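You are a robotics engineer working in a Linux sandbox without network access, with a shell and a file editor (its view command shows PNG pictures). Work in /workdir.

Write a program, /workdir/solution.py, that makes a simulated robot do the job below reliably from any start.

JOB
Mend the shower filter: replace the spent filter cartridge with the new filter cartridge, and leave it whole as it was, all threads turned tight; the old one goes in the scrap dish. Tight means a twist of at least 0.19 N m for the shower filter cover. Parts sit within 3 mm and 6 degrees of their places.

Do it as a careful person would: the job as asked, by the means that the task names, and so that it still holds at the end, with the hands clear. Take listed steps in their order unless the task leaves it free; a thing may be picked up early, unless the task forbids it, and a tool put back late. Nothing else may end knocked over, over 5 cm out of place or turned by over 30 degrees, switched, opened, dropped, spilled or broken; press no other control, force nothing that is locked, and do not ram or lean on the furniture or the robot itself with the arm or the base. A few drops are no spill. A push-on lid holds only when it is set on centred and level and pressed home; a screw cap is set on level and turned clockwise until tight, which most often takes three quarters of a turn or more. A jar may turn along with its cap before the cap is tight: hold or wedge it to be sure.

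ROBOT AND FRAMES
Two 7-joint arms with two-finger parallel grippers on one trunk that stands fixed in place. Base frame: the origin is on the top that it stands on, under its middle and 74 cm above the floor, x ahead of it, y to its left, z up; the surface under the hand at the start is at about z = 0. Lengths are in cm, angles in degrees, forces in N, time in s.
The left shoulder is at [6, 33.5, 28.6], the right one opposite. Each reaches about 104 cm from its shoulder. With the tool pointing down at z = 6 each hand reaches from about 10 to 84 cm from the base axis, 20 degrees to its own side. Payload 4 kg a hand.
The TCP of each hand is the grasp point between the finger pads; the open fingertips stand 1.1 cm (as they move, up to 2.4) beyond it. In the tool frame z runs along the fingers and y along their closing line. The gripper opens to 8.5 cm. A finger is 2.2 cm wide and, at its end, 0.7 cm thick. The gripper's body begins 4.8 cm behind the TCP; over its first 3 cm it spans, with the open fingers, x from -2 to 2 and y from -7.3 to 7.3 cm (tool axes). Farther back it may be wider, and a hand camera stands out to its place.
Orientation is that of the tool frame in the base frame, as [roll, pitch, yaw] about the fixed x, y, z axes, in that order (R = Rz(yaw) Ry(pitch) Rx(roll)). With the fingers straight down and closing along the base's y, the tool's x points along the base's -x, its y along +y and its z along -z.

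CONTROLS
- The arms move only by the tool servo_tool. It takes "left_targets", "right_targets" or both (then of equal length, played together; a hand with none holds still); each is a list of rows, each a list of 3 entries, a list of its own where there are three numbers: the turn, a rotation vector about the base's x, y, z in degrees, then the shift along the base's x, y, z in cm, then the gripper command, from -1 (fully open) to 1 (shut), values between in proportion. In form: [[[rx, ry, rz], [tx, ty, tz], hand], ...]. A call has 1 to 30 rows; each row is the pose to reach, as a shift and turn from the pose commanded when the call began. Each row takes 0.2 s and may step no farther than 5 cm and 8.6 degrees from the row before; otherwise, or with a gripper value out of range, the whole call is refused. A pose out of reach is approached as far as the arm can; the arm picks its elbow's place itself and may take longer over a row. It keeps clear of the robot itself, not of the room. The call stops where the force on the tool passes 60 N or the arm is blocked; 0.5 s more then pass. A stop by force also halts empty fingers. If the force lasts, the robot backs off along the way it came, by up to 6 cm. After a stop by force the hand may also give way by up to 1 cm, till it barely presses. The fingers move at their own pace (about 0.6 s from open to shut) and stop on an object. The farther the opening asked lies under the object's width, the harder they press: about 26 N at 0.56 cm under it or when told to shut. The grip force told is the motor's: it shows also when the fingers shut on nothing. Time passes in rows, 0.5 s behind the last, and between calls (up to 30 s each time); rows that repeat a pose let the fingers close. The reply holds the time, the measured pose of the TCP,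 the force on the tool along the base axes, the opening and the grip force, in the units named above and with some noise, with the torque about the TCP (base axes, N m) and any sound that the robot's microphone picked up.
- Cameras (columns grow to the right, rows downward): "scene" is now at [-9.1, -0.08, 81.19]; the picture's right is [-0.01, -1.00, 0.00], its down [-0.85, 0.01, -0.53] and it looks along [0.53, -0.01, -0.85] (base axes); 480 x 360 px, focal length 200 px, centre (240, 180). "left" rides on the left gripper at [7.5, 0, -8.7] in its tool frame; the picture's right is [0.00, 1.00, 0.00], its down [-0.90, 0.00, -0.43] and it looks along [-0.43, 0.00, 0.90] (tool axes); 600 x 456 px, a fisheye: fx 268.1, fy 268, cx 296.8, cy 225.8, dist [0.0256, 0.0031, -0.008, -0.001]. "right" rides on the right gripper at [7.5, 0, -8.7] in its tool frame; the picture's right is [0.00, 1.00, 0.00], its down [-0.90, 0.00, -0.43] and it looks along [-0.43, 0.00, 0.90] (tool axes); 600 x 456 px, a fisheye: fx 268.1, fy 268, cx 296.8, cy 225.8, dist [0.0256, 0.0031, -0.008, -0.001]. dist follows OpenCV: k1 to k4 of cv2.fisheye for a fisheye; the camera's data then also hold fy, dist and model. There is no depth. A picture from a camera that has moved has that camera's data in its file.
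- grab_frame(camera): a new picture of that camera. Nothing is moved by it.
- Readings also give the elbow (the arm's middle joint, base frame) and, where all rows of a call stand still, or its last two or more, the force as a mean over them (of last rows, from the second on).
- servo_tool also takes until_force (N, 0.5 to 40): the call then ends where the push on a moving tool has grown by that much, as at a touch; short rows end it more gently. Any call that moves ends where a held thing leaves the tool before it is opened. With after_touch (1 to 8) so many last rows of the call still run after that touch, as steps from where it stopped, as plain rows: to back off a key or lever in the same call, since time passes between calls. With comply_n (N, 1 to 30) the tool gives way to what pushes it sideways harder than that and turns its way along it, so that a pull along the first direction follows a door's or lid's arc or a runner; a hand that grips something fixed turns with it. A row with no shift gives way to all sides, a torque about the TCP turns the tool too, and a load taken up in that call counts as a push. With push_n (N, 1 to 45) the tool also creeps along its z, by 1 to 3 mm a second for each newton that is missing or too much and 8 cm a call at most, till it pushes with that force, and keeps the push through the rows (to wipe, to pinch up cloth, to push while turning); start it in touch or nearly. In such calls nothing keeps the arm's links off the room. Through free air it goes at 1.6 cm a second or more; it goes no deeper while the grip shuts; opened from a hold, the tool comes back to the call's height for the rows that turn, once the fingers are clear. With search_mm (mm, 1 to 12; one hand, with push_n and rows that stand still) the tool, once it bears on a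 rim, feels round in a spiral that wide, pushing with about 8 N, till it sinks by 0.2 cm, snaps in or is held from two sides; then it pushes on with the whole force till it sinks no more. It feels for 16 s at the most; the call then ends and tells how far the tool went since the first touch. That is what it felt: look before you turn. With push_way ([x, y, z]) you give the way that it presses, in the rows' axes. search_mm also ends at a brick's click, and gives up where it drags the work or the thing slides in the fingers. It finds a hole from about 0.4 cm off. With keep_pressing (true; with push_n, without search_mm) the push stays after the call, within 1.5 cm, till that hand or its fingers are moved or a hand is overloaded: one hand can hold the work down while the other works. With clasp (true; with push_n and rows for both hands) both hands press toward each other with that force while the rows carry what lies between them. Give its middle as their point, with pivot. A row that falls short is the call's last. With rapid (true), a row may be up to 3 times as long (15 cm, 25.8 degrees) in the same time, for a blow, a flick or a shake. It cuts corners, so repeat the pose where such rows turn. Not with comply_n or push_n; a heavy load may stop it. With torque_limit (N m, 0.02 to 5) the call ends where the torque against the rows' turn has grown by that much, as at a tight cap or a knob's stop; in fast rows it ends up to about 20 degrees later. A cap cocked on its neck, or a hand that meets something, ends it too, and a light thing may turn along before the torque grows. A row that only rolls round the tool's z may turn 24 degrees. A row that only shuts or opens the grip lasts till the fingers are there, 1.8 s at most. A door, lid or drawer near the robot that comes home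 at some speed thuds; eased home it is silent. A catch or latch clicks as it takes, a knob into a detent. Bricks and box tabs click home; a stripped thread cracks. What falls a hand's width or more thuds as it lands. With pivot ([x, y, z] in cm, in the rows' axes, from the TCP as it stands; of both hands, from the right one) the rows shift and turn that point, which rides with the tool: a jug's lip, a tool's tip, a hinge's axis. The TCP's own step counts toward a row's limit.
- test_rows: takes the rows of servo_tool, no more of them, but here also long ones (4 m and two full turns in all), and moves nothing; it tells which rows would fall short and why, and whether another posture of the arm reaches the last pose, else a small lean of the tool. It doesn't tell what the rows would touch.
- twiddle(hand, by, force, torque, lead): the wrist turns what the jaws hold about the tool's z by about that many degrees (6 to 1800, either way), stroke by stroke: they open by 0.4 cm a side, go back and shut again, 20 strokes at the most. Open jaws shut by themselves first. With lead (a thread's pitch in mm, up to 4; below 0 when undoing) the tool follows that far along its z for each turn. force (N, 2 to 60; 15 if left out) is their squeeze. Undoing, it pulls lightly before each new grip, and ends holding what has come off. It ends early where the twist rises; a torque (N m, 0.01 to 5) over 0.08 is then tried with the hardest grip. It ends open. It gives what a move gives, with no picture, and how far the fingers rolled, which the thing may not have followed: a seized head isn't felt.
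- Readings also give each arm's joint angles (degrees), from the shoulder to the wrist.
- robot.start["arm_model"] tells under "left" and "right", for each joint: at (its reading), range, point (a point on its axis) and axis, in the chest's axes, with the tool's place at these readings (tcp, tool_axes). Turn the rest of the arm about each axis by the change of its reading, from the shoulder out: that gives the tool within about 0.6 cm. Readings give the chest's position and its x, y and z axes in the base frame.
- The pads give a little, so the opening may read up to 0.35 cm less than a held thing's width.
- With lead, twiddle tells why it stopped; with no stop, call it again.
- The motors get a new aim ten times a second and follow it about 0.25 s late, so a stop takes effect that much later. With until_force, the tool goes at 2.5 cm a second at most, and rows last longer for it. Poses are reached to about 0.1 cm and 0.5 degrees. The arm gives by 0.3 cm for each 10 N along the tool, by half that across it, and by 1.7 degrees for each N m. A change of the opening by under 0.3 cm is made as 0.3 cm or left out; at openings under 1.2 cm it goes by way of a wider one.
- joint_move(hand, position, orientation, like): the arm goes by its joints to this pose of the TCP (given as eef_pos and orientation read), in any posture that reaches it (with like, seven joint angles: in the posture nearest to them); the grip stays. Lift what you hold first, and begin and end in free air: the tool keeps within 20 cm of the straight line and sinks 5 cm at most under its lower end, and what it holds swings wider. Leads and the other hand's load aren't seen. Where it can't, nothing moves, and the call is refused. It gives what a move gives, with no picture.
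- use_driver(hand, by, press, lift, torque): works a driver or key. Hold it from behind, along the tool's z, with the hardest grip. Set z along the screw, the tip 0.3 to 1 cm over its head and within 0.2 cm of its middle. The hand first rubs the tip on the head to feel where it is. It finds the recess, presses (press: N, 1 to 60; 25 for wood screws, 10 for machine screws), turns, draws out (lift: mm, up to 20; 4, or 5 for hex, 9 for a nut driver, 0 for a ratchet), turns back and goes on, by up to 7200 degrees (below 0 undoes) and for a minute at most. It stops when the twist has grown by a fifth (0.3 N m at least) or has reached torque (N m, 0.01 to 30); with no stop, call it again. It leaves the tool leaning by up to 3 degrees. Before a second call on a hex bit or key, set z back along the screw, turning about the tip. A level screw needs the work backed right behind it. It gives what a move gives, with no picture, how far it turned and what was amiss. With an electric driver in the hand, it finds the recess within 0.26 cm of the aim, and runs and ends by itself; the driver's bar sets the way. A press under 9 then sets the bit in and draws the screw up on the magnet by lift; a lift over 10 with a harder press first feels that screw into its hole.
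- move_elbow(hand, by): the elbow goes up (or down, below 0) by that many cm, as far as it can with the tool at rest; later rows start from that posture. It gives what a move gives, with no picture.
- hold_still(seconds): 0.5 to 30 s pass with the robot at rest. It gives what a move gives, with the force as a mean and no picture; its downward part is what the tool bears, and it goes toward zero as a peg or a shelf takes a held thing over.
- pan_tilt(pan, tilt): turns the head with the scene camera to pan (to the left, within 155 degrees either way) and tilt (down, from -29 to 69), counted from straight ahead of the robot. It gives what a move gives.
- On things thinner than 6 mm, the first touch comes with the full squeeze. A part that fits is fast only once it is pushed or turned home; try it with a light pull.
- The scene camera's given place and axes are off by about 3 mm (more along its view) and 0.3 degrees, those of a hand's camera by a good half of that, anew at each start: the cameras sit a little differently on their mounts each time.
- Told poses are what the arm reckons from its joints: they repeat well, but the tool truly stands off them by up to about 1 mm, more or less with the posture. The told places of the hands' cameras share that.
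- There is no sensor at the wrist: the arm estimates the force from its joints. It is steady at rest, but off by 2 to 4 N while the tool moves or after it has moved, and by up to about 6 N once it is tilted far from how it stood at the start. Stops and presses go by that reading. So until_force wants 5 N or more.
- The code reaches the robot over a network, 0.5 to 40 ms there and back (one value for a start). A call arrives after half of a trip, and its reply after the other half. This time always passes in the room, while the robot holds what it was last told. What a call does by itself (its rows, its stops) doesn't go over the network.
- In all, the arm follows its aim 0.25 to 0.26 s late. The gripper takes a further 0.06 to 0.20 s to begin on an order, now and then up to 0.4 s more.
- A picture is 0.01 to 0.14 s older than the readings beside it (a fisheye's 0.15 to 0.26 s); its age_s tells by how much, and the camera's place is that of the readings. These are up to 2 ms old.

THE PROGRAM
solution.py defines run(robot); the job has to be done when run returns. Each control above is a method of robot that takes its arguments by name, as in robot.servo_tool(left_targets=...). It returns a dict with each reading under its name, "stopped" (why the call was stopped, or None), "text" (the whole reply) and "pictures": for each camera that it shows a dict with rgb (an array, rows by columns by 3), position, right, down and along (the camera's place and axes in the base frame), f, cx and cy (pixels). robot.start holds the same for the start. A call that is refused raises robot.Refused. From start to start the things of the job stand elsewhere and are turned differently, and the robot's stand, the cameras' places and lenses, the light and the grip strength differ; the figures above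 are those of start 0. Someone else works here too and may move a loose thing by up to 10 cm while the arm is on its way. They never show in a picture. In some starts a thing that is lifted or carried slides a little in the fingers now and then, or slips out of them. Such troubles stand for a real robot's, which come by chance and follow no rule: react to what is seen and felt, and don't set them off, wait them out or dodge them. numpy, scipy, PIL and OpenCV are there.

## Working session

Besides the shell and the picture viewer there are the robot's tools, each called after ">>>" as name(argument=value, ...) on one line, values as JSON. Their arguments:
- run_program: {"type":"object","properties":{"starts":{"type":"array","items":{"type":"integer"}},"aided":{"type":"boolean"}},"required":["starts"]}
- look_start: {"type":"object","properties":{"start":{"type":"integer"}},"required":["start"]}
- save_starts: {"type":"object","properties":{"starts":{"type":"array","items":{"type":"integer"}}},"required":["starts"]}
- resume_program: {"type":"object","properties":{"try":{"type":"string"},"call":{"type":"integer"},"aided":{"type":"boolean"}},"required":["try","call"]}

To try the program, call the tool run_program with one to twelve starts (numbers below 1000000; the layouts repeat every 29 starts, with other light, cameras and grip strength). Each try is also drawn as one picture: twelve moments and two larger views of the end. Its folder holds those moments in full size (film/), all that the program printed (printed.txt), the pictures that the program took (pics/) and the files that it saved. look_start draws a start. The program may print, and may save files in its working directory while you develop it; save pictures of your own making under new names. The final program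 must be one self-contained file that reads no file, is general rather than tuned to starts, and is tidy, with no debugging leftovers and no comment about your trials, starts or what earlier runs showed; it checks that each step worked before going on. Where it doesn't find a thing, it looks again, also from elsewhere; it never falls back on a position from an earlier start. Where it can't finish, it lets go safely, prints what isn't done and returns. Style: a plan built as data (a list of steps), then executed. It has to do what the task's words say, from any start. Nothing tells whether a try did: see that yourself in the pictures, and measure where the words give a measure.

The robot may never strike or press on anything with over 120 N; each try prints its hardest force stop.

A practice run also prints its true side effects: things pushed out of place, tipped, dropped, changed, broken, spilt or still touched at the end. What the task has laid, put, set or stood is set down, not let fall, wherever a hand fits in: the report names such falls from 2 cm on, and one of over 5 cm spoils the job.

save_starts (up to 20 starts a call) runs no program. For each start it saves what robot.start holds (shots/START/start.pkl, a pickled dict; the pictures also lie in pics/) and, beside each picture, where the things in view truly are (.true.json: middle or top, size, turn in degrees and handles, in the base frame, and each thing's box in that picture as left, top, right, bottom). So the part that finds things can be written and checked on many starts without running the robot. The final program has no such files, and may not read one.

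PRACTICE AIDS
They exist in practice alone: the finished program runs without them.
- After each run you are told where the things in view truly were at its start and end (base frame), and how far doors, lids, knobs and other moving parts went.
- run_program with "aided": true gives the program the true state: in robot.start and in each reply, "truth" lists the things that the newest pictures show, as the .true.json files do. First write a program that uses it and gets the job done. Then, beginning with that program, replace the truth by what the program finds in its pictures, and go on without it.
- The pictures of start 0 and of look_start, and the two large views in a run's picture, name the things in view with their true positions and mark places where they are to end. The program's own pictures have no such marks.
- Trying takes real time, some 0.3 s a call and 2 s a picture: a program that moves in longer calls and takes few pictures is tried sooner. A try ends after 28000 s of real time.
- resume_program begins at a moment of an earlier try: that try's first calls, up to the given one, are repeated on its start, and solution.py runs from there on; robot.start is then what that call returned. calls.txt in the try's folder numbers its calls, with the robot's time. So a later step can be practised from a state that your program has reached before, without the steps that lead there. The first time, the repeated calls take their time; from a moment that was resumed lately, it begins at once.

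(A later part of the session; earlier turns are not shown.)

View /workdir/v/a.png

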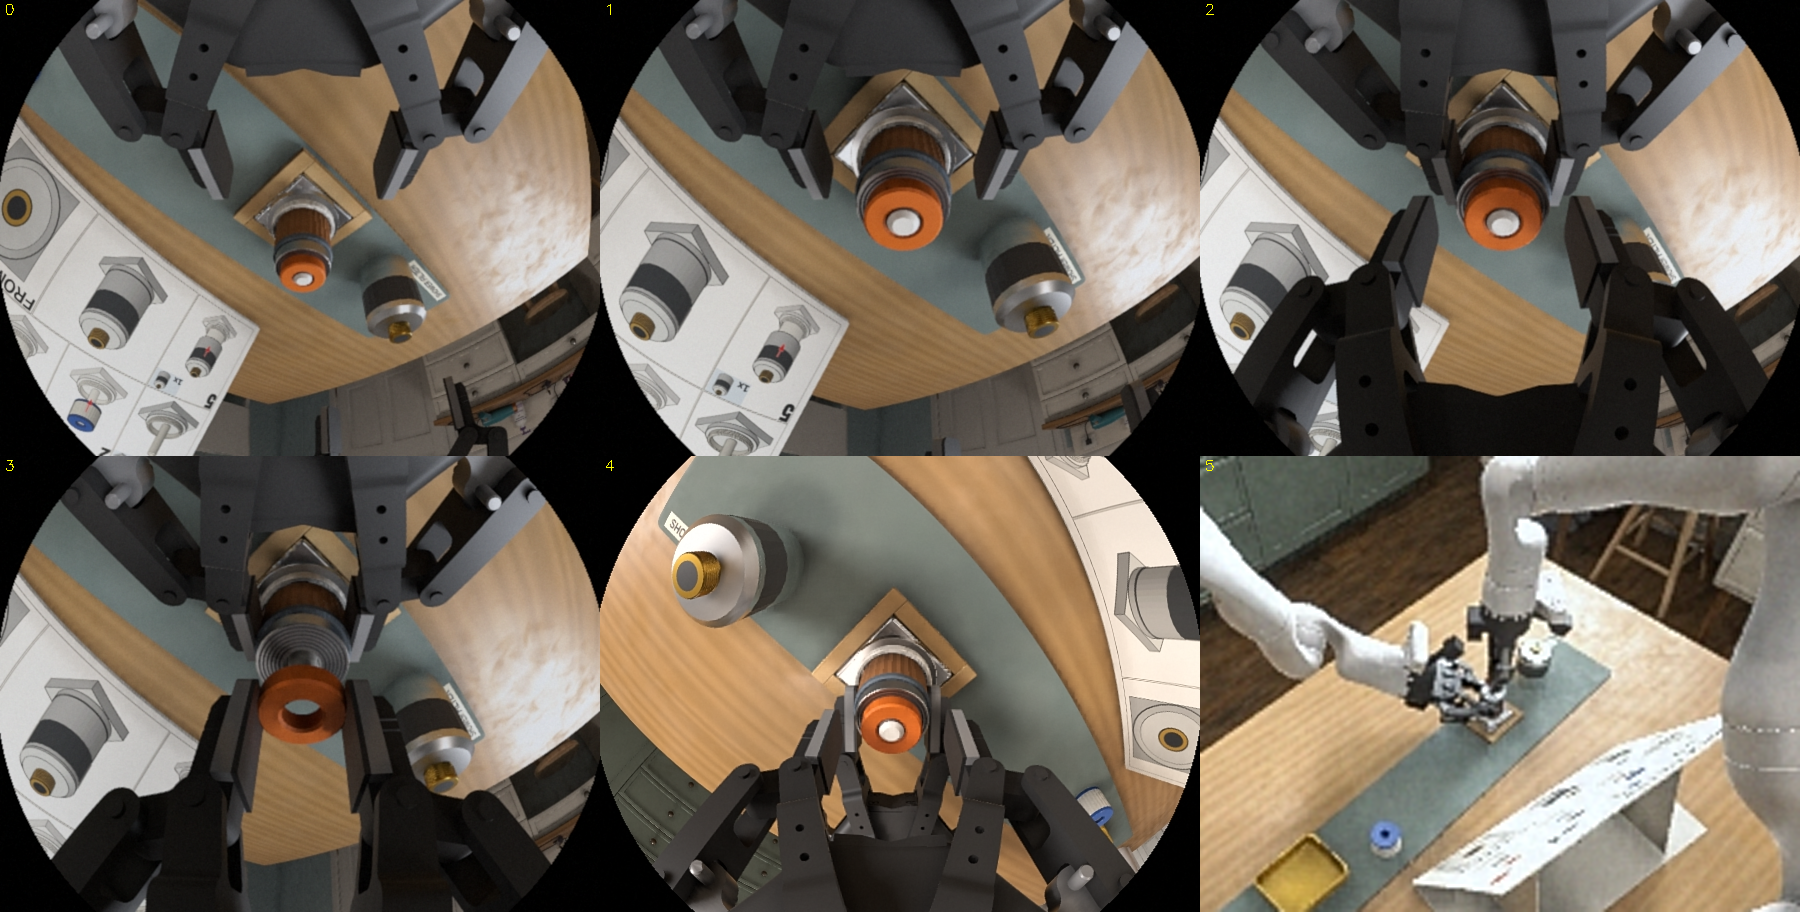

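```bash
cd /workdir; ls; ls dev runs; cat dev/hand0.py; cat dev/a1.py; cat dev/a2.py
```

```text
dev
layouts.py
mont.py
pics
runs
shots
solution.py
start0
v
dev:
a1.py
a2.py
e1.py
e2.py
e3.py
hand0.py
lib0.py

runs:
003_start6
004_start5
005_start5
006_start5
007_start5
008_start5
009_start5
010_start0
010_start6
011_start0
011_start6
012_start6
013_start0
013_start10
013_start22
013_start3
014_start0
import numpy as np, cv2, pickle, json
from scipy.spatial.transform import Rotation as Rot
np.set_printoptions(suppress=True)
UP=np.array([0,0,1.0])
def wrap(a): return (a+180.0)%360.0-180.0
def tool_turn(heading,lean=(0,0,0)):
    return Rot.from_rotvec(lean,degrees=True)*Rot.from_euler('xz',[180,heading],degrees=True)
def tip_reach(gap):
    return 1.1+5.715*(np.sqrt(1-(gap/11.43-0.103)**2)-0.768)
class Hand:
    def __init__(s,robot,side):
        s.robot,s.side=robot,side
        m=robot.start['arm_model'][side]
        s.shoulder=np.array(robot.start['chest position'])+np.array(m['point'][1])
        s.sign=np.sign(m['axis'][6][2])
        s.reply=robot.start
        s.opening=8.5
        s.heading=s.radial(s.read('eef_pos'))+s.sign*s.read('joint angles')[6]
        s.sync()
    def read(s,k): return np.array(s.reply[s.side+'_'+k],float)
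    def radial(s,p): return np.degrees(np.arctan2(p[1]-s.shoulder[1],p[0]-s.shoulder[0]))
    def turn_now(s): return Rot.from_euler('xyz',s.read('orientation'),degrees=True)
    def sync(s):
        s.pos=s.read('eef_pos'); R=s.turn_now()
        z=-R.apply(UP); ax=np.cross(UP,z); n=np.linalg.norm(ax)
        s.lean=ax/max(n,1e-9)*np.degrees(np.arctan2(n,z[2]))
        x=(Rot.from_rotvec(-s.lean,degrees=True)*R).apply([1,0,0])
        s.heading+=wrap(np.degrees(np.arctan2(x[1],x[0]))-s.heading)
    def show(s,tag=''):
        print(tag,'t',s.reply['time'],'p',s.read('eef_pos'),'h %.0f'%s.heading,s.read('orientation'),'F',s.read('ft_force'),'T',s.read('ft_torque'),'gap',s.read('finger_gap'),s.read('gripper_force'),'J',s.read('joint angles').round(),(s.reply['stopped'] or '')[:90], [l for l in s.reply['text'].split('\n') if not l.startswith(('left','right','chest','head','time','stopped'))] or '')
    def move(s,pos=None,heading=None,lean=None,opening=None,step=4.0,spin=8.0,hold=1,**opt):
        a=np.r_[s.pos,s.heading,s.lean]
        b=np.r_[s.pos if pos is None else pos,s.heading if heading is None else heading,s.lean if lean is None else lean]
        if opening is not None: s.opening=opening
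        d=b-a
        n=max(1,int(np.ceil(max(np.linalg.norm(d[:3])/step,(abs(d[3])+np.linalg.norm(d[4:]))/spin))))
        return s.play([a+d*k/n for k in range(1,n+1)]+[b]*hold,**opt)
    def play(s,poses,**opt):
        grip=float(np.clip(1-s.opening/4.25,-1,1))
        while poses:
            part,poses=poses[:30],poses[30:]
            R0=tool_turn(s.heading,s.lean).inv()
            rows=[[(tool_turn(q[3],q[4:])*R0).as_rotvec(degrees=True).tolist(),(q[:3]-s.pos).tolist(),grip] for q in part]
            s.reply=s.robot.servo_tool(**{s.side+'_targets':rows},**opt)
            q=part[-1]; s.pos,s.heading,s.lean=q[:3].copy(),q[3],q[4:].copy()
            if s.reply['stopped'] or np.linalg.norm(s.read('eef_pos')-s.pos)>0.8:
                s.heading=s.radial(s.read('eef_pos'))+s.sign*s.read('joint angles')[6]
                s.sync(); return False
        return True
    def lean_for(s,p):
        off=np.array(p[:2])-s.shoulder[:2]; r=np.linalg.norm(off); u=off/r
        for a in sorted(np.arange(-30,31,1.0),key=abs):
            d=np.hypot(r+31*np.sin(np.radians(a)),p[2]+31*np.cos(np.radians(a))-s.shoulder[2])
            if 27.5<d<70.5: return a*np.array([-u[1],u[0],0])
        return np.zeros(3)
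NAMES=dict(cover='shower filter cover',seal='filter seal',screen='steel sediment screen',spent='spent filter cartridge',new='new filter cartridge',base='shower filter base',dish='scrap dish',board='shower filter work board')
PART=dict(cover=(2.9,8.2,2.7),seal=(1.5,0.9,0.15),screen=(1.9,0.9,0.15),spent=(2.1,4.0,1.4),new=(2.1,4.0,1.4))
SEAT=dict(cover=2.7,seal=7.6,screen=6.7,spent=2.7,new=2.7)
class Job:
    def __init__(s,robot):
        s.robot=robot; s.T={}; s.log=[]; s.note(robot.start)
        b=s.xy('base'); d=s.xy('dish')
        H=[Hand(robot,k) for k in ('left','right')]
        def cost(h):
            r=[np.linalg.norm(p-h.shoulder[:2]) for p in (b,d)]
            return 3*max(0,33-r[0])+3*max(0,r[0]-62)+max(0,26-r[1])+max(0,r[1]-66)+0.02*r[0]
        H.sort(key=cost); s.h,s.idle=H
        print('arm',s.h.side,[cost(h) for h in H])
    def note(s,rep):
        for t in rep['truth']:
            o=s.T.get(t['name'])
            if o and 'centre' in t and np.linalg.norm(np.subtract(t['centre'],o['centre']))>0.35 and t['name']!=NAMES.get(getattr(s,'held',None)): print('   MOVED',t['name'],o['centre'],t['centre'],t['tilt'],'t',s.h.reply['time'])
            s.T[t['name']]=t
    def xy(s,n): return np.array(s.T[NAMES[n]]['centre'][:2])
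    def pic(s,tag):
        rep=s.robot.grab_frame(camera=s.h.side); s.note(rep); rep["time"]=s.h.reply["time"]
        P=dict(rep['pictures'][s.h.side]); P.update(tag=tag,truth=rep['truth'],tcp=s.h.read('eef_pos'),rpy=s.h.read('orientation'),gap=s.h.read('finger_gap'),time=rep['time'])
        s.log.append(P)
        if getattr(s,'held',None) and s.h.read('finger_gap')<2*PART[s.held][0]-1.0:
            print('LOST',s.held,tag,s.T[NAMES[s.held]]); s.held=None; s.h.move(s.h.pos*[1,1,0]+[0,0,20],opening=8.5,hold=8); s.pic('lost'); print([t for t in s.log[-1]['truth'] if 'tilt' in t]); raise RuntimeError('lost')
        if getattr(s,'held',None):
            t=s.T[NAMES[s.held]]; print('   in hand',tag,s.h.turn_now().inv().apply(np.array(t['centre'])-s.h.read('eef_pos')).round(2),'tilt',t['tilt'],'gap',s.h.read('finger_gap'),'t',rep['time'])
    def head(s,p):
        r=s.h.radial(p); return r+wrap(2*(s.u-r))/2
    def go(s,p,z,heading=None,opening=None,hold=2):
        s.h.move([p[0],p[1],z],s.head(p) if heading is None else heading,s.h.lean_for([p[0],p[1],z]),opening,hold=hold)
    def survey(s):
        h=s.h; i=s.idle; sg=np.sign(i.shoulder[1])
        i.move(i.pos*[1,1,0]+[0,0,38],hold=0); i.move([30,sg*60,38],i.heading+i.radial([30,sg*60])-i.radial(i.pos),hold=0); i.show('idle')
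        s.u=s.T[NAMES['board']]['yaw']
        b=s.xy('base')
        h.move(h.pos*[1,1,0]+[0,0,35],hold=0)
        h.move(heading=h.radial(h.pos),spin=23,hold=0); h.show('unwound')
        h.reply=s.robot.move_elbow(hand=h.side,by=20); h.show('elbow')
        s.go(b,33); s.pic('over'); s.go(b,22); s.pic('over2'); h.show('over')
        c=s.xy('board'); U=np.array([np.cos(np.radians(s.u)),np.sin(np.radians(s.u))]); V=np.array([-U[1],U[0]])
        taken=[(b,12),(s.xy('dish'),11),(s.xy('new'),8)]; s.spot={}
        for n in ('cover','seal','screen'):
            best=None
            for u in np.arange(-38,38,1.0):
                for v in (-3,0,3):
                    p=c+u*U+v*V; r=np.linalg.norm(p-h.shoulder[:2])
                    k=np.linalg.norm(p-b)+10*sum(max(0,m-np.linalg.norm(p-q)) for q,m in taken)+10*max(0,29-r)+10*max(0,r-67)+10*max(0,20-np.linalg.norm(p))+10*max(0,21-np.linalg.norm(p-i.shoulder[:2]))
                    if best is None or k<best[0]: best=(k,p)
            s.spot[n]=best[1]; taken.append((best[1],8.5 if n=='cover' else 7)); print('spot',n,best)
    def tcp_z(s,n,foot): return foot+PART[n][2]+tip_reach(2*PART[n][0])
    def strokes(s,total,lift=0):
        h=s.h; r=h.radial(h.pos); sg=np.sign(total); n=int(np.ceil(abs(total)/290)); a=total/n
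        for k in range(n):
            if h.opening>0:
                h.move(heading=r-a/2,spin=23,hold=0); h.move(opening=0,hold=0)
            last=k==n-1
            h.move(h.pos+UP*(a*0.2/360+(lift if last else 0)),h.heading+a,spin=23,hold=0); h.show('stroke')
            if not last: h.move(opening=7.0,hold=0)
    def unscrew(s):
        h=s.h; b=s.xy('cover'); s.go(b,14); s.pic('cover_near')
        s.go(b,s.tcp_z('cover',2.7),opening=8.5); s.pic('cover_at')
        s.strokes(1140,0.3); s.held='cover'; s.pic('cover_free')
        h.move(h.pos+UP*6.4,step=1.5); s.pic('cover_lifted'); h.show('lifted')
        s.put('cover',s.spot['cover'],0.9)
    def put(s,n,p,floor):
        h=s.h; s.go(p,h.pos[2]); s.pic(n+'_carry')
        z=s.tcp_z(n,floor); lean=h.lean_for([p[0],p[1],z])
        h.move([p[0],p[1],z+1.0+np.linalg.norm(lean)*0.04],lean=lean,step=3); s.pic(n+'_low')
        h.move([p[0],p[1],z-0.5],step=0.25,hold=0,until_force=5); h.show('set '+n); print('   dz',h.read('eef_pos')[2]-z); assert h.read('eef_pos')[2]-z<1.8
        h.move(opening=min(8.5,2*PART[n][0]+1.6),hold=0); s.held=None; s.pic(n+'_released')
        h.move(h.pos*[1,1,0]+[0,0,13.5],lean=np.zeros(3)); s.pic(n+'_left')
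    def pick(s,n):
        h=s.h; s.go(s.xy(n),13.5,opening=8.5); s.pic(n+'_far')
        t=s.T[NAMES[n]]; foot=t['centre'][2]-PART[n][1]/2
        if foot>2:
            s.go(s.xy(n),12,heading=s.head(s.xy(n))+(90 if s.head(s.xy(n))<h.radial(s.xy(n)) else -90)); s.pic(n+'_side')
        s.go(s.xy(n),max(foot+PART[n][1]+3.2,11.5 if foot>2 else 0),opening=min(8.5,2*PART[n][0]+2.2)); s.pic(n+'_near')
        p=s.xy(n); z=s.tcp_z(n,foot)
        s.go(p,z); s.pic(n+'_at')
        h.move(opening=0,hold=0); h.show('grip '+n); s.held=n; s.pic(n+'_gripped')
        h.move([p[0],p[1],s.tcp_z(n,9.7)],step=1.5); h.show('lift'); s.pic(n+'_lifted')
    def fit(s,n):
        h=s.h; b=s.xy('base'); s.go(b,h.pos[2]); s.pic(n+'_over')
        t=s.T[NAMES[n]]; off=np.array(t['centre'])-h.read('eef_pos'); b=s.xy('base')
        h.move(np.r_[b-off[:2],9.1+PART[n][1]/2-off[2]]); s.pic(n+'_aim')
        z=SEAT[n]+PART[n][1]/2-off[2]+(0.6 if n=='cover' else 0)
        h.move(h.pos*[1,1,0]+[0,0,z-0.4],step=0.3,hold=0,until_force=6); h.show('fit '+n); print('   dz',h.read('eef_pos')[2]-z)
        s.pic(n+'_in')
        if n=='cover':
            h.move(h.pos-UP*0.03,h.heading-20,hold=0); h.move(opening=7,hold=0)
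            s.strokes(-1110); s.pic('tight'); h.move(opening=8.5,hold=0)
        else: h.move(opening=2*PART[n][0]+1.6,hold=0)
        s.held=None
        h.move(h.pos*[1,1,0]+[0,0,14]); s.pic(n+'_fitted')
def run(robot):
    j=Job(robot)
    try:
        j.survey(); j.unscrew()
        for n in ('seal','screen'): j.pick(n); j.put(n,j.spot[n],0.9)
        j.pick('spent'); j.put('spent',j.xy('dish'),1.3)
        for n in ('new','screen','seal','cover'): j.pick(n); j.fit(n)
        j.h.move(j.h.pos+UP*8); j.pic('end')
    finally:
        for P in j.log: P['rgb']=cv2.imencode('.png',P['rgb'])[1].tobytes()
        pickle.dump(j.log,open('log.pkl','wb'))
NAMES=dict(cover='shower filter cover',seal='filter seal',screen='steel sediment screen',spent='spent filter cartridge',new='new filter cartridge',base='shower filter base',dish='scrap dish',board='shower filter work board')
PART=dict(cover=(2.9,8.2,2.7),seal=(1.5,0.9,0.15),screen=(1.9,0.9,0.15),spent=(2.1,4.0,1.4),new=(2.1,4.0,1.4))
SEAT=dict(cover=2.7,seal=7.6,screen=6.7,spent=2.7,new=2.7)
class Job:
    def __init__(s,robot):
        s.robot=robot; s.T={}; s.log=[]; s.note(robot.start)
        b=s.xy('base'); d=s.xy('dish')
        H=[Hand(robot,k) for k in ('left','right')]
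        def cost(h):
            r=[np.linalg.norm(p-h.shoulder[:2]) for p in (b,d)]
            return 3*max(0,33-r[0])+3*max(0,r[0]-62)+max(0,26-r[1])+max(0,r[1]-66)+0.02*r[0]
        H.sort(key=cost); s.h,s.idle=H
        print('arm',s.h.side,[cost(h) for h in H])
    def note(s,rep):
        for t in rep['truth']:
            o=s.T.get(t['name'])
            if o and 'centre' in t and np.linalg.norm(np.subtract(t['centre'],o['centre']))>0.35 and t['name']!=NAMES.get(getattr(s,'held',None)): print('   MOVED',t['name'],o['centre'],t['centre'],t['tilt'],'t',s.h.reply['time'])
            s.T[t['name']]=t
    def xy(s,n): return np.array(s.T[NAMES[n]]['centre'][:2])
    def pic(s,tag):
        rep=s.robot.grab_frame(camera=s.h.side); s.note(rep); rep["time"]=s.h.reply["time"]
        P=dict(rep['pictures'][s.h.side]); P.update(tag=tag,truth=rep['truth'],tcp=s.h.read('eef_pos'),rpy=s.h.read('orientation'),gap=s.h.read('finger_gap'),time=rep['time'])
        s.log.append(P)
        if getattr(s,'held',None) and s.h.read('finger_gap')<2*PART[s.held][0]-1.0:
            print('LOST',s.held,tag,s.T[NAMES[s.held]]); s.held=None; s.h.move(s.h.pos*[1,1,0]+[0,0,20],opening=8.5,hold=8); s.pic('lost'); print([t for t in s.log[-1]['truth'] if 'tilt' in t]); raise RuntimeError('lost')
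        if getattr(s,'held',None):
            t=s.T[NAMES[s.held]]; print('   in hand',tag,s.h.turn_now().inv().apply(np.array(t['centre'])-s.h.read('eef_pos')).round(2),'tilt',t['tilt'],'gap',s.h.read('finger_gap'),'t',rep['time'])
    def head(s,p):
        r=s.h.radial(p); return r+wrap(2*(s.u-r))/2
    def go(s,p,z,heading=None,opening=None,hold=2):
        s.h.move([p[0],p[1],z],s.head(p) if heading is None else heading,s.h.lean_for([p[0],p[1],z]),opening,hold=hold)
    def survey(s):
        h=s.h; i=s.idle; sg=np.sign(i.shoulder[1])
        i.move(i.pos*[1,1,0]+[0,0,38],hold=0); i.move([30,sg*60,38],i.heading+i.radial([30,sg*60])-i.radial(i.pos),hold=0); i.show('idle')
        s.u=s.T[NAMES['board']]['yaw']
        b=s.xy('base')
        h.move(h.pos*[1,1,0]+[0,0,35],hold=0)
        h.move(heading=h.radial(h.pos),spin=23,hold=0); h.show('unwound')
        h.reply=s.robot.move_elbow(hand=h.side,by=20); h.show('elbow')
        s.go(b,33); s.pic('over'); s.go(b,22); s.pic('over2'); h.show('over')
        c=s.xy('board'); U=np.array([np.cos(np.radians(s.u)),np.sin(np.radians(s.u))]); V=np.array([-U[1],U[0]])
        taken=[(b,12),(s.xy('dish'),11),(s.xy('new'),8)]; s.spot={}
        for n in ('cover','seal','screen'):
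            best=None
            for u in np.arange(-38,38,1.0):
                for v in (-3,0,3):
                    p=c+u*U+v*V; r=np.linalg.norm(p-h.shoulder[:2])
                    k=np.linalg.norm(p-b)+10*sum(max(0,m-np.linalg.norm(p-q)) for q,m in taken)+10*max(0,29-r)+10*max(0,r-67)+10*max(0,20-np.linalg.norm(p))+10*max(0,21-np.linalg.norm(p-i.shoulder[:2]))
                    if best is None or k<best[0]: best=(k,p)
            s.spot[n]=best[1]; taken.append((best[1],8.5 if n=='cover' else 7)); print('spot',n,best)
    def tcp_z(s,n,foot): return foot+PART[n][2]+tip_reach(2*PART[n][0])
    def strokes(s,total,lift=0):
        h=s.h; r=h.radial(h.pos); sg=np.sign(total); n=int(np.ceil(abs(total)/290)); a=total/n
        for k in range(n):
            if h.opening>0:
                h.move(heading=r-a/2,spin=23,hold=0); h.move(opening=0,hold=0)
            last=k==n-1
            h.move(h.pos+UP*(a*0.2/360+(lift if last else 0)),h.heading+a,spin=23,hold=0); h.show('stroke')
            if not last: h.move(opening=7.0,hold=0)
    def unscrew(s):
        h=s.h; b=s.xy('cover'); s.go(b,14); s.pic('cover_near')
        s.go(b,s.tcp_z('cover',2.7),opening=8.5); s.pic('cover_at')
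        s.strokes(1140,0.3); s.held='cover'; s.pic('cover_free')
        h.move(h.pos+UP*6.4,step=1.5); s.pic('cover_lifted'); h.show('lifted')
        s.put('cover',s.spot['cover'],0.9)
    def put(s,n,p,floor):
        h=s.h; s.go(p,h.pos[2]); s.pic(n+'_carry')
        z=s.tcp_z(n,floor); lean=h.lean_for([p[0],p[1],z])
        h.move([p[0],p[1],z+1.0+np.linalg.norm(lean)*0.04],lean=lean,step=3); s.pic(n+'_low')
        h.move([p[0],p[1],z-0.5],step=0.25,hold=0,until_force=5); h.show('set '+n); print('   dz',h.read('eef_pos')[2]-z); assert h.read('eef_pos')[2]-z<1.8
        h.move(opening=min(8.5,2*PART[n][0]+1.6),hold=0); s.held=None; s.pic(n+'_released')
        h.move(h.pos*[1,1,0]+[0,0,13.5],lean=np.zeros(3)); s.pic(n+'_left')
    def pick(s,n):
        h=s.h; s.go(s.xy(n),13.5,opening=8.5); s.pic(n+'_far')
        t=s.T[NAMES[n]]; foot=t['centre'][2]-PART[n][1]/2
        if foot>2:
            s.go(s.xy(n),12,heading=s.head(s.xy(n))+(90 if s.head(s.xy(n))<h.radial(s.xy(n)) else -90)); s.pic(n+'_side')
        s.go(s.xy(n),max(foot+PART[n][1]+3.2,11.5 if foot>2 else 0),opening=min(8.5,2*PART[n][0]+2.2)); s.pic(n+'_near')
        p=s.xy(n); z=s.tcp_z(n,foot)
        s.go(p,z); s.pic(n+'_at')
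        h.move(opening=0,hold=0); h.show('grip '+n); s.held=n; s.pic(n+'_gripped')
        h.move([p[0],p[1],s.tcp_z(n,9.7)],step=1.5); h.show('lift'); s.pic(n+'_lifted')
    def fit(s,n):
        h=s.h; b=s.xy('base'); s.go(b,h.pos[2]); s.pic(n+'_over')
        t=s.T[NAMES[n]]; off=np.array(t['centre'])-h.read('eef_pos'); b=s.xy('base')
        h.move(np.r_[b-off[:2],9.1+PART[n][1]/2-off[2]]); s.pic(n+'_aim')
        z=SEAT[n]+PART[n][1]/2-off[2]+(0.6 if n=='cover' else 0)
        h.move(h.pos*[1,1,0]+[0,0,z-0.4],step=0.3,hold=0,until_force=6); h.show('fit '+n); print('   dz',h.read('eef_pos')[2]-z)
        s.pic(n+'_in')
        if n=='cover':
            h.move(h.pos-UP*0.03,h.heading-20,hold=0); h.move(opening=7,hold=0)
            s.strokes(-1110); s.pic('tight'); h.move(opening=8.5,hold=0)
        else: h.move(opening=2*PART[n][0]+1.6,hold=0)
        s.held=None
        h.move(h.pos*[1,1,0]+[0,0,14]); s.pic(n+'_fitted')

def tc(robot,cam):
    rep=robot.grab_frame(camera=cam)
    print('     ',[(t['name'][-6:],t['centre'],t['tilt']) for t in rep['truth'] if t['name'].endswith(('base','seal','screen','cartridge')) and 'new' not in t['name']])
def run(robot):
    h=Hand(robot,'right'); i=Hand(robot,'left'); b=np.array([55.8,-13.5])
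    h.show('h'); i.show('i')
    h.move([62,-20,16],-60)
    a=np.array([0,1.0,0]); e=25; back=a*np.cos(np.radians(e))+UP*np.sin(np.radians(e)); lean=np.cross(UP,a)*(90-e)
    c=np.r_[b,5.3]+1.4*back
    i.move(c+8*back+UP*20,-90,lean,opening=7); i.show('pre')
    i.reply=robot.move_elbow(hand='left',by=20); i.show('elbow')
    i.move(c+8*back,hold=2); i.show('pre2'); tc(robot,'left')
    i.move(c,step=1.5,hold=2); i.show('at'); tc(robot,'left'); tc(robot,'scene')
    i.move(opening=0,hold=0); i.show('grip')
    i.move(c-UP*0.15); i.show('press'); tc(robot,'left')
    h.opening=5.2
    h.move(np.r_[b,16],-90); h.show('over')
    h.move(np.r_[b,10.1],step=1.5,hold=2); h.show('at'); tc(robot,'right'); tc(robot,'left')
    h.move(opening=0,hold=0); h.show('grip')
    for k in range(8):
        h.move(h.pos+UP*0.25,hold=2); h.show('pull'); i.show('    i'); tc(robot,'left')
    tc(robot,'scene')
```

```bash
cd /workdir; cat mont.py; cat dev/lib0.py; cat layouts.py; ls shots/0 shots/0/pics; cat shots/0/pics/*scene*.true.json
```

```text
import sys,cv2,numpy as np
def mont(files,cols,out,scale=1.0,labels=None):
    ims=[cv2.imread(f) if isinstance(f,str) else f for f in files]
    ims=[cv2.resize(i,None,fx=scale,fy=scale,interpolation=cv2.INTER_AREA if scale<1 else cv2.INTER_CUBIC) for i in ims]
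    h=max(i.shape[0] for i in ims);w=max(i.shape[1] for i in ims)
    rows=(len(ims)+cols-1)//cols
    M=np.zeros((rows*h,cols*w,3),np.uint8)
    for k,i in enumerate(ims):
        if i.ndim==2: i=cv2.cvtColor(i,cv2.COLOR_GRAY2BGR)
        i=i.copy()
        cv2.putText(i,str(labels[k]) if labels else str(k),(4,14),0,0.5,(0,255,255),1)
        M[k//cols*h:k//cols*h+i.shape[0],k%cols*w:k%cols*w+i.shape[1]]=i
    cv2.imwrite(out,M)
if __name__=='__main__':
    mont(sys.argv[4:],int(sys.argv[2]),sys.argv[1],float(sys.argv[3]))
import numpy as np, cv2, pickle
from scipy.spatial.transform import Rotation as Rot

def down(yaw=0.0):
    return Rot.from_euler('z',yaw,degrees=True)*Rot.from_matrix(np.diag([-1.,1,-1]))

class Arm:
    def __init__(s,robot,side):
        s.r=robot; s.side=side; s.last=robot.start
        s.p=np.array(robot.start[side+'_eef_pos'],float)
        s.R=Rot.from_euler('xyz',robot.start[side+'_orientation'],degrees=True)
        s.g=-1.0 if robot.start[side+'_finger_gap']>8.3 else 1.0
    def sync(s,rep):
        s.last=rep
        s.p=np.array(rep[s.side+'_eef_pos'],float)
        s.R=Rot.from_euler('xyz',rep[s.side+'_orientation'],degrees=True)
    def show(s,tag=''):
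        l=s.last;k=s.side
        print(tag,'t',l['time'],'p',l[k+'_eef_pos'],l[k+'_orientation'],'F',l[k+'_ft_force'],'T',l[k+'_ft_torque'],'gap',l[k+'_finger_gap'],'gf',l[k+'_gripper_force'],'J',l[k+'_joint angles'],'stop',l['stopped'])
    def move(s,p=None,R=None,g=None,step=3.0,astep=7.0,hold=1,**kw):
        p=s.p if p is None else np.array(p,float); R=s.R if R is None else R
        if g is not None: s.g=g
        while True:
            dp=p-s.p; rv=(R*s.R.inv()).as_rotvec(degrees=True)
            n=max(1,int(np.ceil(max(np.linalg.norm(dp)/step,np.linalg.norm(rv)/astep))))
            m=min(n,30-hold)
            rows=[[list(map(float,rv*i/n)),list(map(float,dp*i/n)),float(s.g)] for i in range(1,m+1)]
            if m==n: rows+= [rows[-1]]*hold
            rep=s.r.servo_tool(**{s.side+'_targets':rows},**kw)
            s.last=rep
            if rep['stopped'] or kw:
                s.sync(rep); return rep
            s.p=s.p+dp*m/n; s.R=Rot.from_rotvec(rv*m/n,degrees=True)*s.R
            if m==n: return rep
    def pic(s,name=None,cam=None):
        cam=cam or s.side
        rep=s.r.grab_frame(camera=cam)
        P=rep['pictures'][cam]
        return P
def truth(rep,name):
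    for t in rep.get('truth',[]) if not isinstance(rep.get('truth'),dict) else rep['truth']['things']:
        if t['name']==name: return t
def tr(rep):
    for t in rep['truth']:
        if 'leaflet' in t['name'] or 'board' in t['name'] or 'scrap' in t['name']: continue
        print('     ',t['name'],t['centre'],t['size'],'yaw',t['yaw'],'tilt',t['tilt'],t['foot_top_z'])
def extra(rep):
    L=rep['text'].split('\n')
    return [l for l in L if not l.startswith(('left_','right_','chest','head','time'))]
def roll(A,deg,dz=0.0,step=24,hold=0,**kw):
    n=int(np.ceil(abs(deg)/step))
    ax=-A.R.apply([0,0,1])
    rows=[]
    for i in range(1,n+1):
        rv=Rot.from_rotvec(ax*deg*i/n,degrees=True).as_rotvec(degrees=True)
        rows.append([list(map(float,ax*deg*i/n)),[0,0,float(dz*i/n)],float(A.g)])
    rows+=[rows[-1]]*hold
    rep=A.r.servo_tool(**{A.side+'_targets':rows},**kw)
    A.last=rep
    if rep['stopped']: A.sync(rep)
    else: A.p=A.p+[0,0,dz]; A.R=Rot.from_rotvec(ax*deg,degrees=True)*A.R
    return rep
def tc(robot,cam='right',names=('cover','base')):
    rep=robot.grab_frame(camera=cam)
    print('     ',[(t['name'][-6:],t['centre'],t['yaw'],t['tilt']) for t in rep['truth'] if t['name'].endswith(names)])
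    return rep
import json,glob,pickle,numpy as np
for s in range(40):
    T={}
    for f in glob.glob(f'shots/{s}/pics/*.true.json'):
        for t in json.load(open(f))['things']: T[t['name']]=t
    d=pickle.load(open(f'shots/{s}/start.pkl','rb'))
    print('---',s,'L',d['left_eef_pos'],d['left_orientation'],'R',d['right_eef_pos'],d['right_orientation'],d['head pan, tilt'])
    for n in sorted(T):
        t=T[n]
        print('   ',n.ljust(28),t.get('centre',t.get('top')),t['size'],t['yaw'],t.get('foot_top_z'), t.get('tilt') or '')
shots/0:
pics
start.pkl

shots/0/pics:
000_left.json
000_left.png
000_left.true.json
000_right.json
000_right.png
000_right.true.json
000_scene.json
000_scene.png
000_scene.true.json
{"time_s": 0.0, "things": [{"name": "new filter cartridge", "centre": [31.3, 3.8, 2.9], "size": [4.2, 4.2, 4.0], "yaw": -104.0, "tilt": 0, "foot_top_z": [0.9, 4.9], "box": [227, 192, 237, 204]}, {"name": "shower filter cover", "centre": [55.8, -13.5, 6.8], "size": [5.8, 5.8, 8.2], "yaw": 135.0, "tilt": 0, "foot_top_z": [2.7, 10.9], "box": [261, 142, 274, 159]}, {"name": "scrap", "top": [25.7, 15.8, 1.3], "size": [10.4, 8.4], "yaw": 135.0}, {"name": "shower filter leaflet", "centre": [29.7, -22.7, 13.3], "size": [42.0, 19.3, 26.5], "yaw": 125.0, "tilt": 0, "foot_top_z": [0.0, 26.5], "box": [241, 152, 360, 249]}, {"name": "shower filter base", "centre": [55.8, -13.5, 4.8], "size": [6.0, 6.0, 7.8], "yaw": 135.0, "tilt": 0, "foot_top_z": [0.9, 8.7], "box": [258, 154, 274, 163]}, {"name": "shower filter work board", "centre": [41.4, -2.5, 0.9], "size": [84.0, 14.0, 1.8], "yaw": 135.0, "tilt": 0, "foot_top_z": [0.0, 1.8], "box": [163, 130, 307, 258]}, {"name": "scrap dish", "centre": [25.7, 15.8, 2.2], "size": [11.0, 9.0, 2.5], "yaw": 135.0, "tilt": 0, "foot_top_z": [0.9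, 3.4], "box": [188, 196, 219, 226]}]}
```

```bash
cd /workdir; cat > lay2.py <<'EOF'
import json,glob,pickle,numpy as np
for s in range(29):
    T={}
    for f in glob.glob(f'shots/{s}/pics/*.true.json'):
        for t in json.load(open(f))['things']: T[t['name']]=t
    b=np.array(T['shower filter base']['centre'][:2]); yaw=T['shower filter work board']['yaw']
    U=np.array([np.cos(np.radians(yaw)),np.sin(np.radians(yaw))]);V=np.array([-U[1],U[0]])
    f=lambda n:(np.array([U,V])@(np.array(T[n]['centre'][:2])-b)).round(1)
    print(s,b,yaw,'new',f('new filter cartridge'),T['new filter cartridge']['tilt'],'leaf',f('shower filter leaflet'),T['shower filter leaflet']['yaw']-yaw, [n for n in T if not any(k in n for k in('filter','scrap'))])
EOF
python3 lay2.py; python3 mont.py v/a.png 3 1.0 shots/{0,2,3,5,6,10,14,17,22}/pics/000_scene.png
```

```text
0 [ 55.8 -13.5] 135.0 new [29.6  5.1] 0 leaf [12. 25.] -10.0 []
1 [ 55.8 -13.5] 135.0 new [21.2  0.3] 0 leaf [ 6.2 25.2] -8.0 []
2 [25.4 -9.8] 45.0 new [17.6 -6.6] 15 leaf [24.7 25.6] 7.0 []
3 [32.5 -9.8] 45.0 new [16.5 -4.3] 0 leaf [20.9 28.2] 10.0 []
4 [32.5 -9.8] 45.0 new [27.4  3.3] 0 leaf [11.7 23.1] 0.0 []
5 [ 39.9 -19. ] 90.0 new [15.9  4.7] 0 leaf [22.9 23.9] 1.0 []
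6 [20.1 19. ] -90.0 new [18.2  1. ] 0 leaf [24.9 28.1] 0.0 []
7 [ 55.8 -13.5] 135.0 new [31.1 -3. ] 0 leaf [ 8.9 23.1] 1.0 []
8 [ 39.9 -19. ] 90.0 new [21.3 -4.5] 0 leaf [16.7 22.7] 4.0 []
9 [ 55.8 -13.5] 135.0 new [31.4 -6.6] 15 leaf [16.  27.2] 1.0 []
10 [25.1 24. ] -90.0 new [22.1  3. ] 0 leaf [22.5 25.4] -13.0 []
11 [ 55.8 -13.5] 135.0 new [26.7  3.7] 0 leaf [14.9 22.8] 5.0 []
12 [ 55.8 -13.5] 135.0 new [19.2 -0.9] 0 leaf [10.3 28.5] 8.0 []
13 [25.4 -9.8] 45.0 new [12.8  1.8] 0 leaf [27.6 22.7] 3.0 []
14 [31.  -9.9] 0.0 new [8.7 2.1] 0 leaf [29.8 22.6] 3.0 []
15 [25.1 24. ] -90.0 new [ 7.6 -0.9] 0 leaf [14.3 28.4] -15.0 []
16 [25.1 24. ] -90.0 new [12.1 -6.7] 14 leaf [16.3 25.6] 2.0 []
17 [ 44.9 -24. ] 90.0 new [26.4 -3.2] 0 leaf [22.1 27.5] 1.0 []
18 [ 55.8 -13.5] 135.0 new [8.9 3.7] 0 leaf [16.5 24.2] 9.0 []
19 [25.1 24. ] -90.0 new [17.5  2. ] 0 leaf [29.  24.5] 10.0 []
20 [ 44.9 -24. ] 90.0 new [8.4 0.1] 0 leaf [26.6 26.6] 2.0 []
21 [ 55.8 -13.5] 135.0 new [15.2  0.8] 0 leaf [19.  27.1] -9.0 []
22 [ 26.  -14.9] 0.0 new [10.9 -4. ] 0 leaf [11.7 23.9] -4.0 []
23 [ 26.  -14.9] 0.0 new [11.   3.3] 0 leaf [ 7.9 25.4] 4.0 []
24 [ 55.8 -13.5] 135.0 new [11.9 -4.1] 0 leaf [ 4.5 25.8] 9.0 []
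25 [ 26.  -14.9] 0.0 new [16.7  3.9] 0 leaf [19.6 25.2] -10.0 []
26 [32.5 -9.8] 45.0 new [19.5 -3.3] 0 leaf [19.7 27.5] 11.0 []
27 [25.1 24. ] -90.0 new [27.4 -3.2] 0 leaf [23.6 27.7] -11.0 []
28 [ 26.  -14.9] 0.0 new [31.6  2. ] 0 leaf [23.9 22.7] 5.0 []
```

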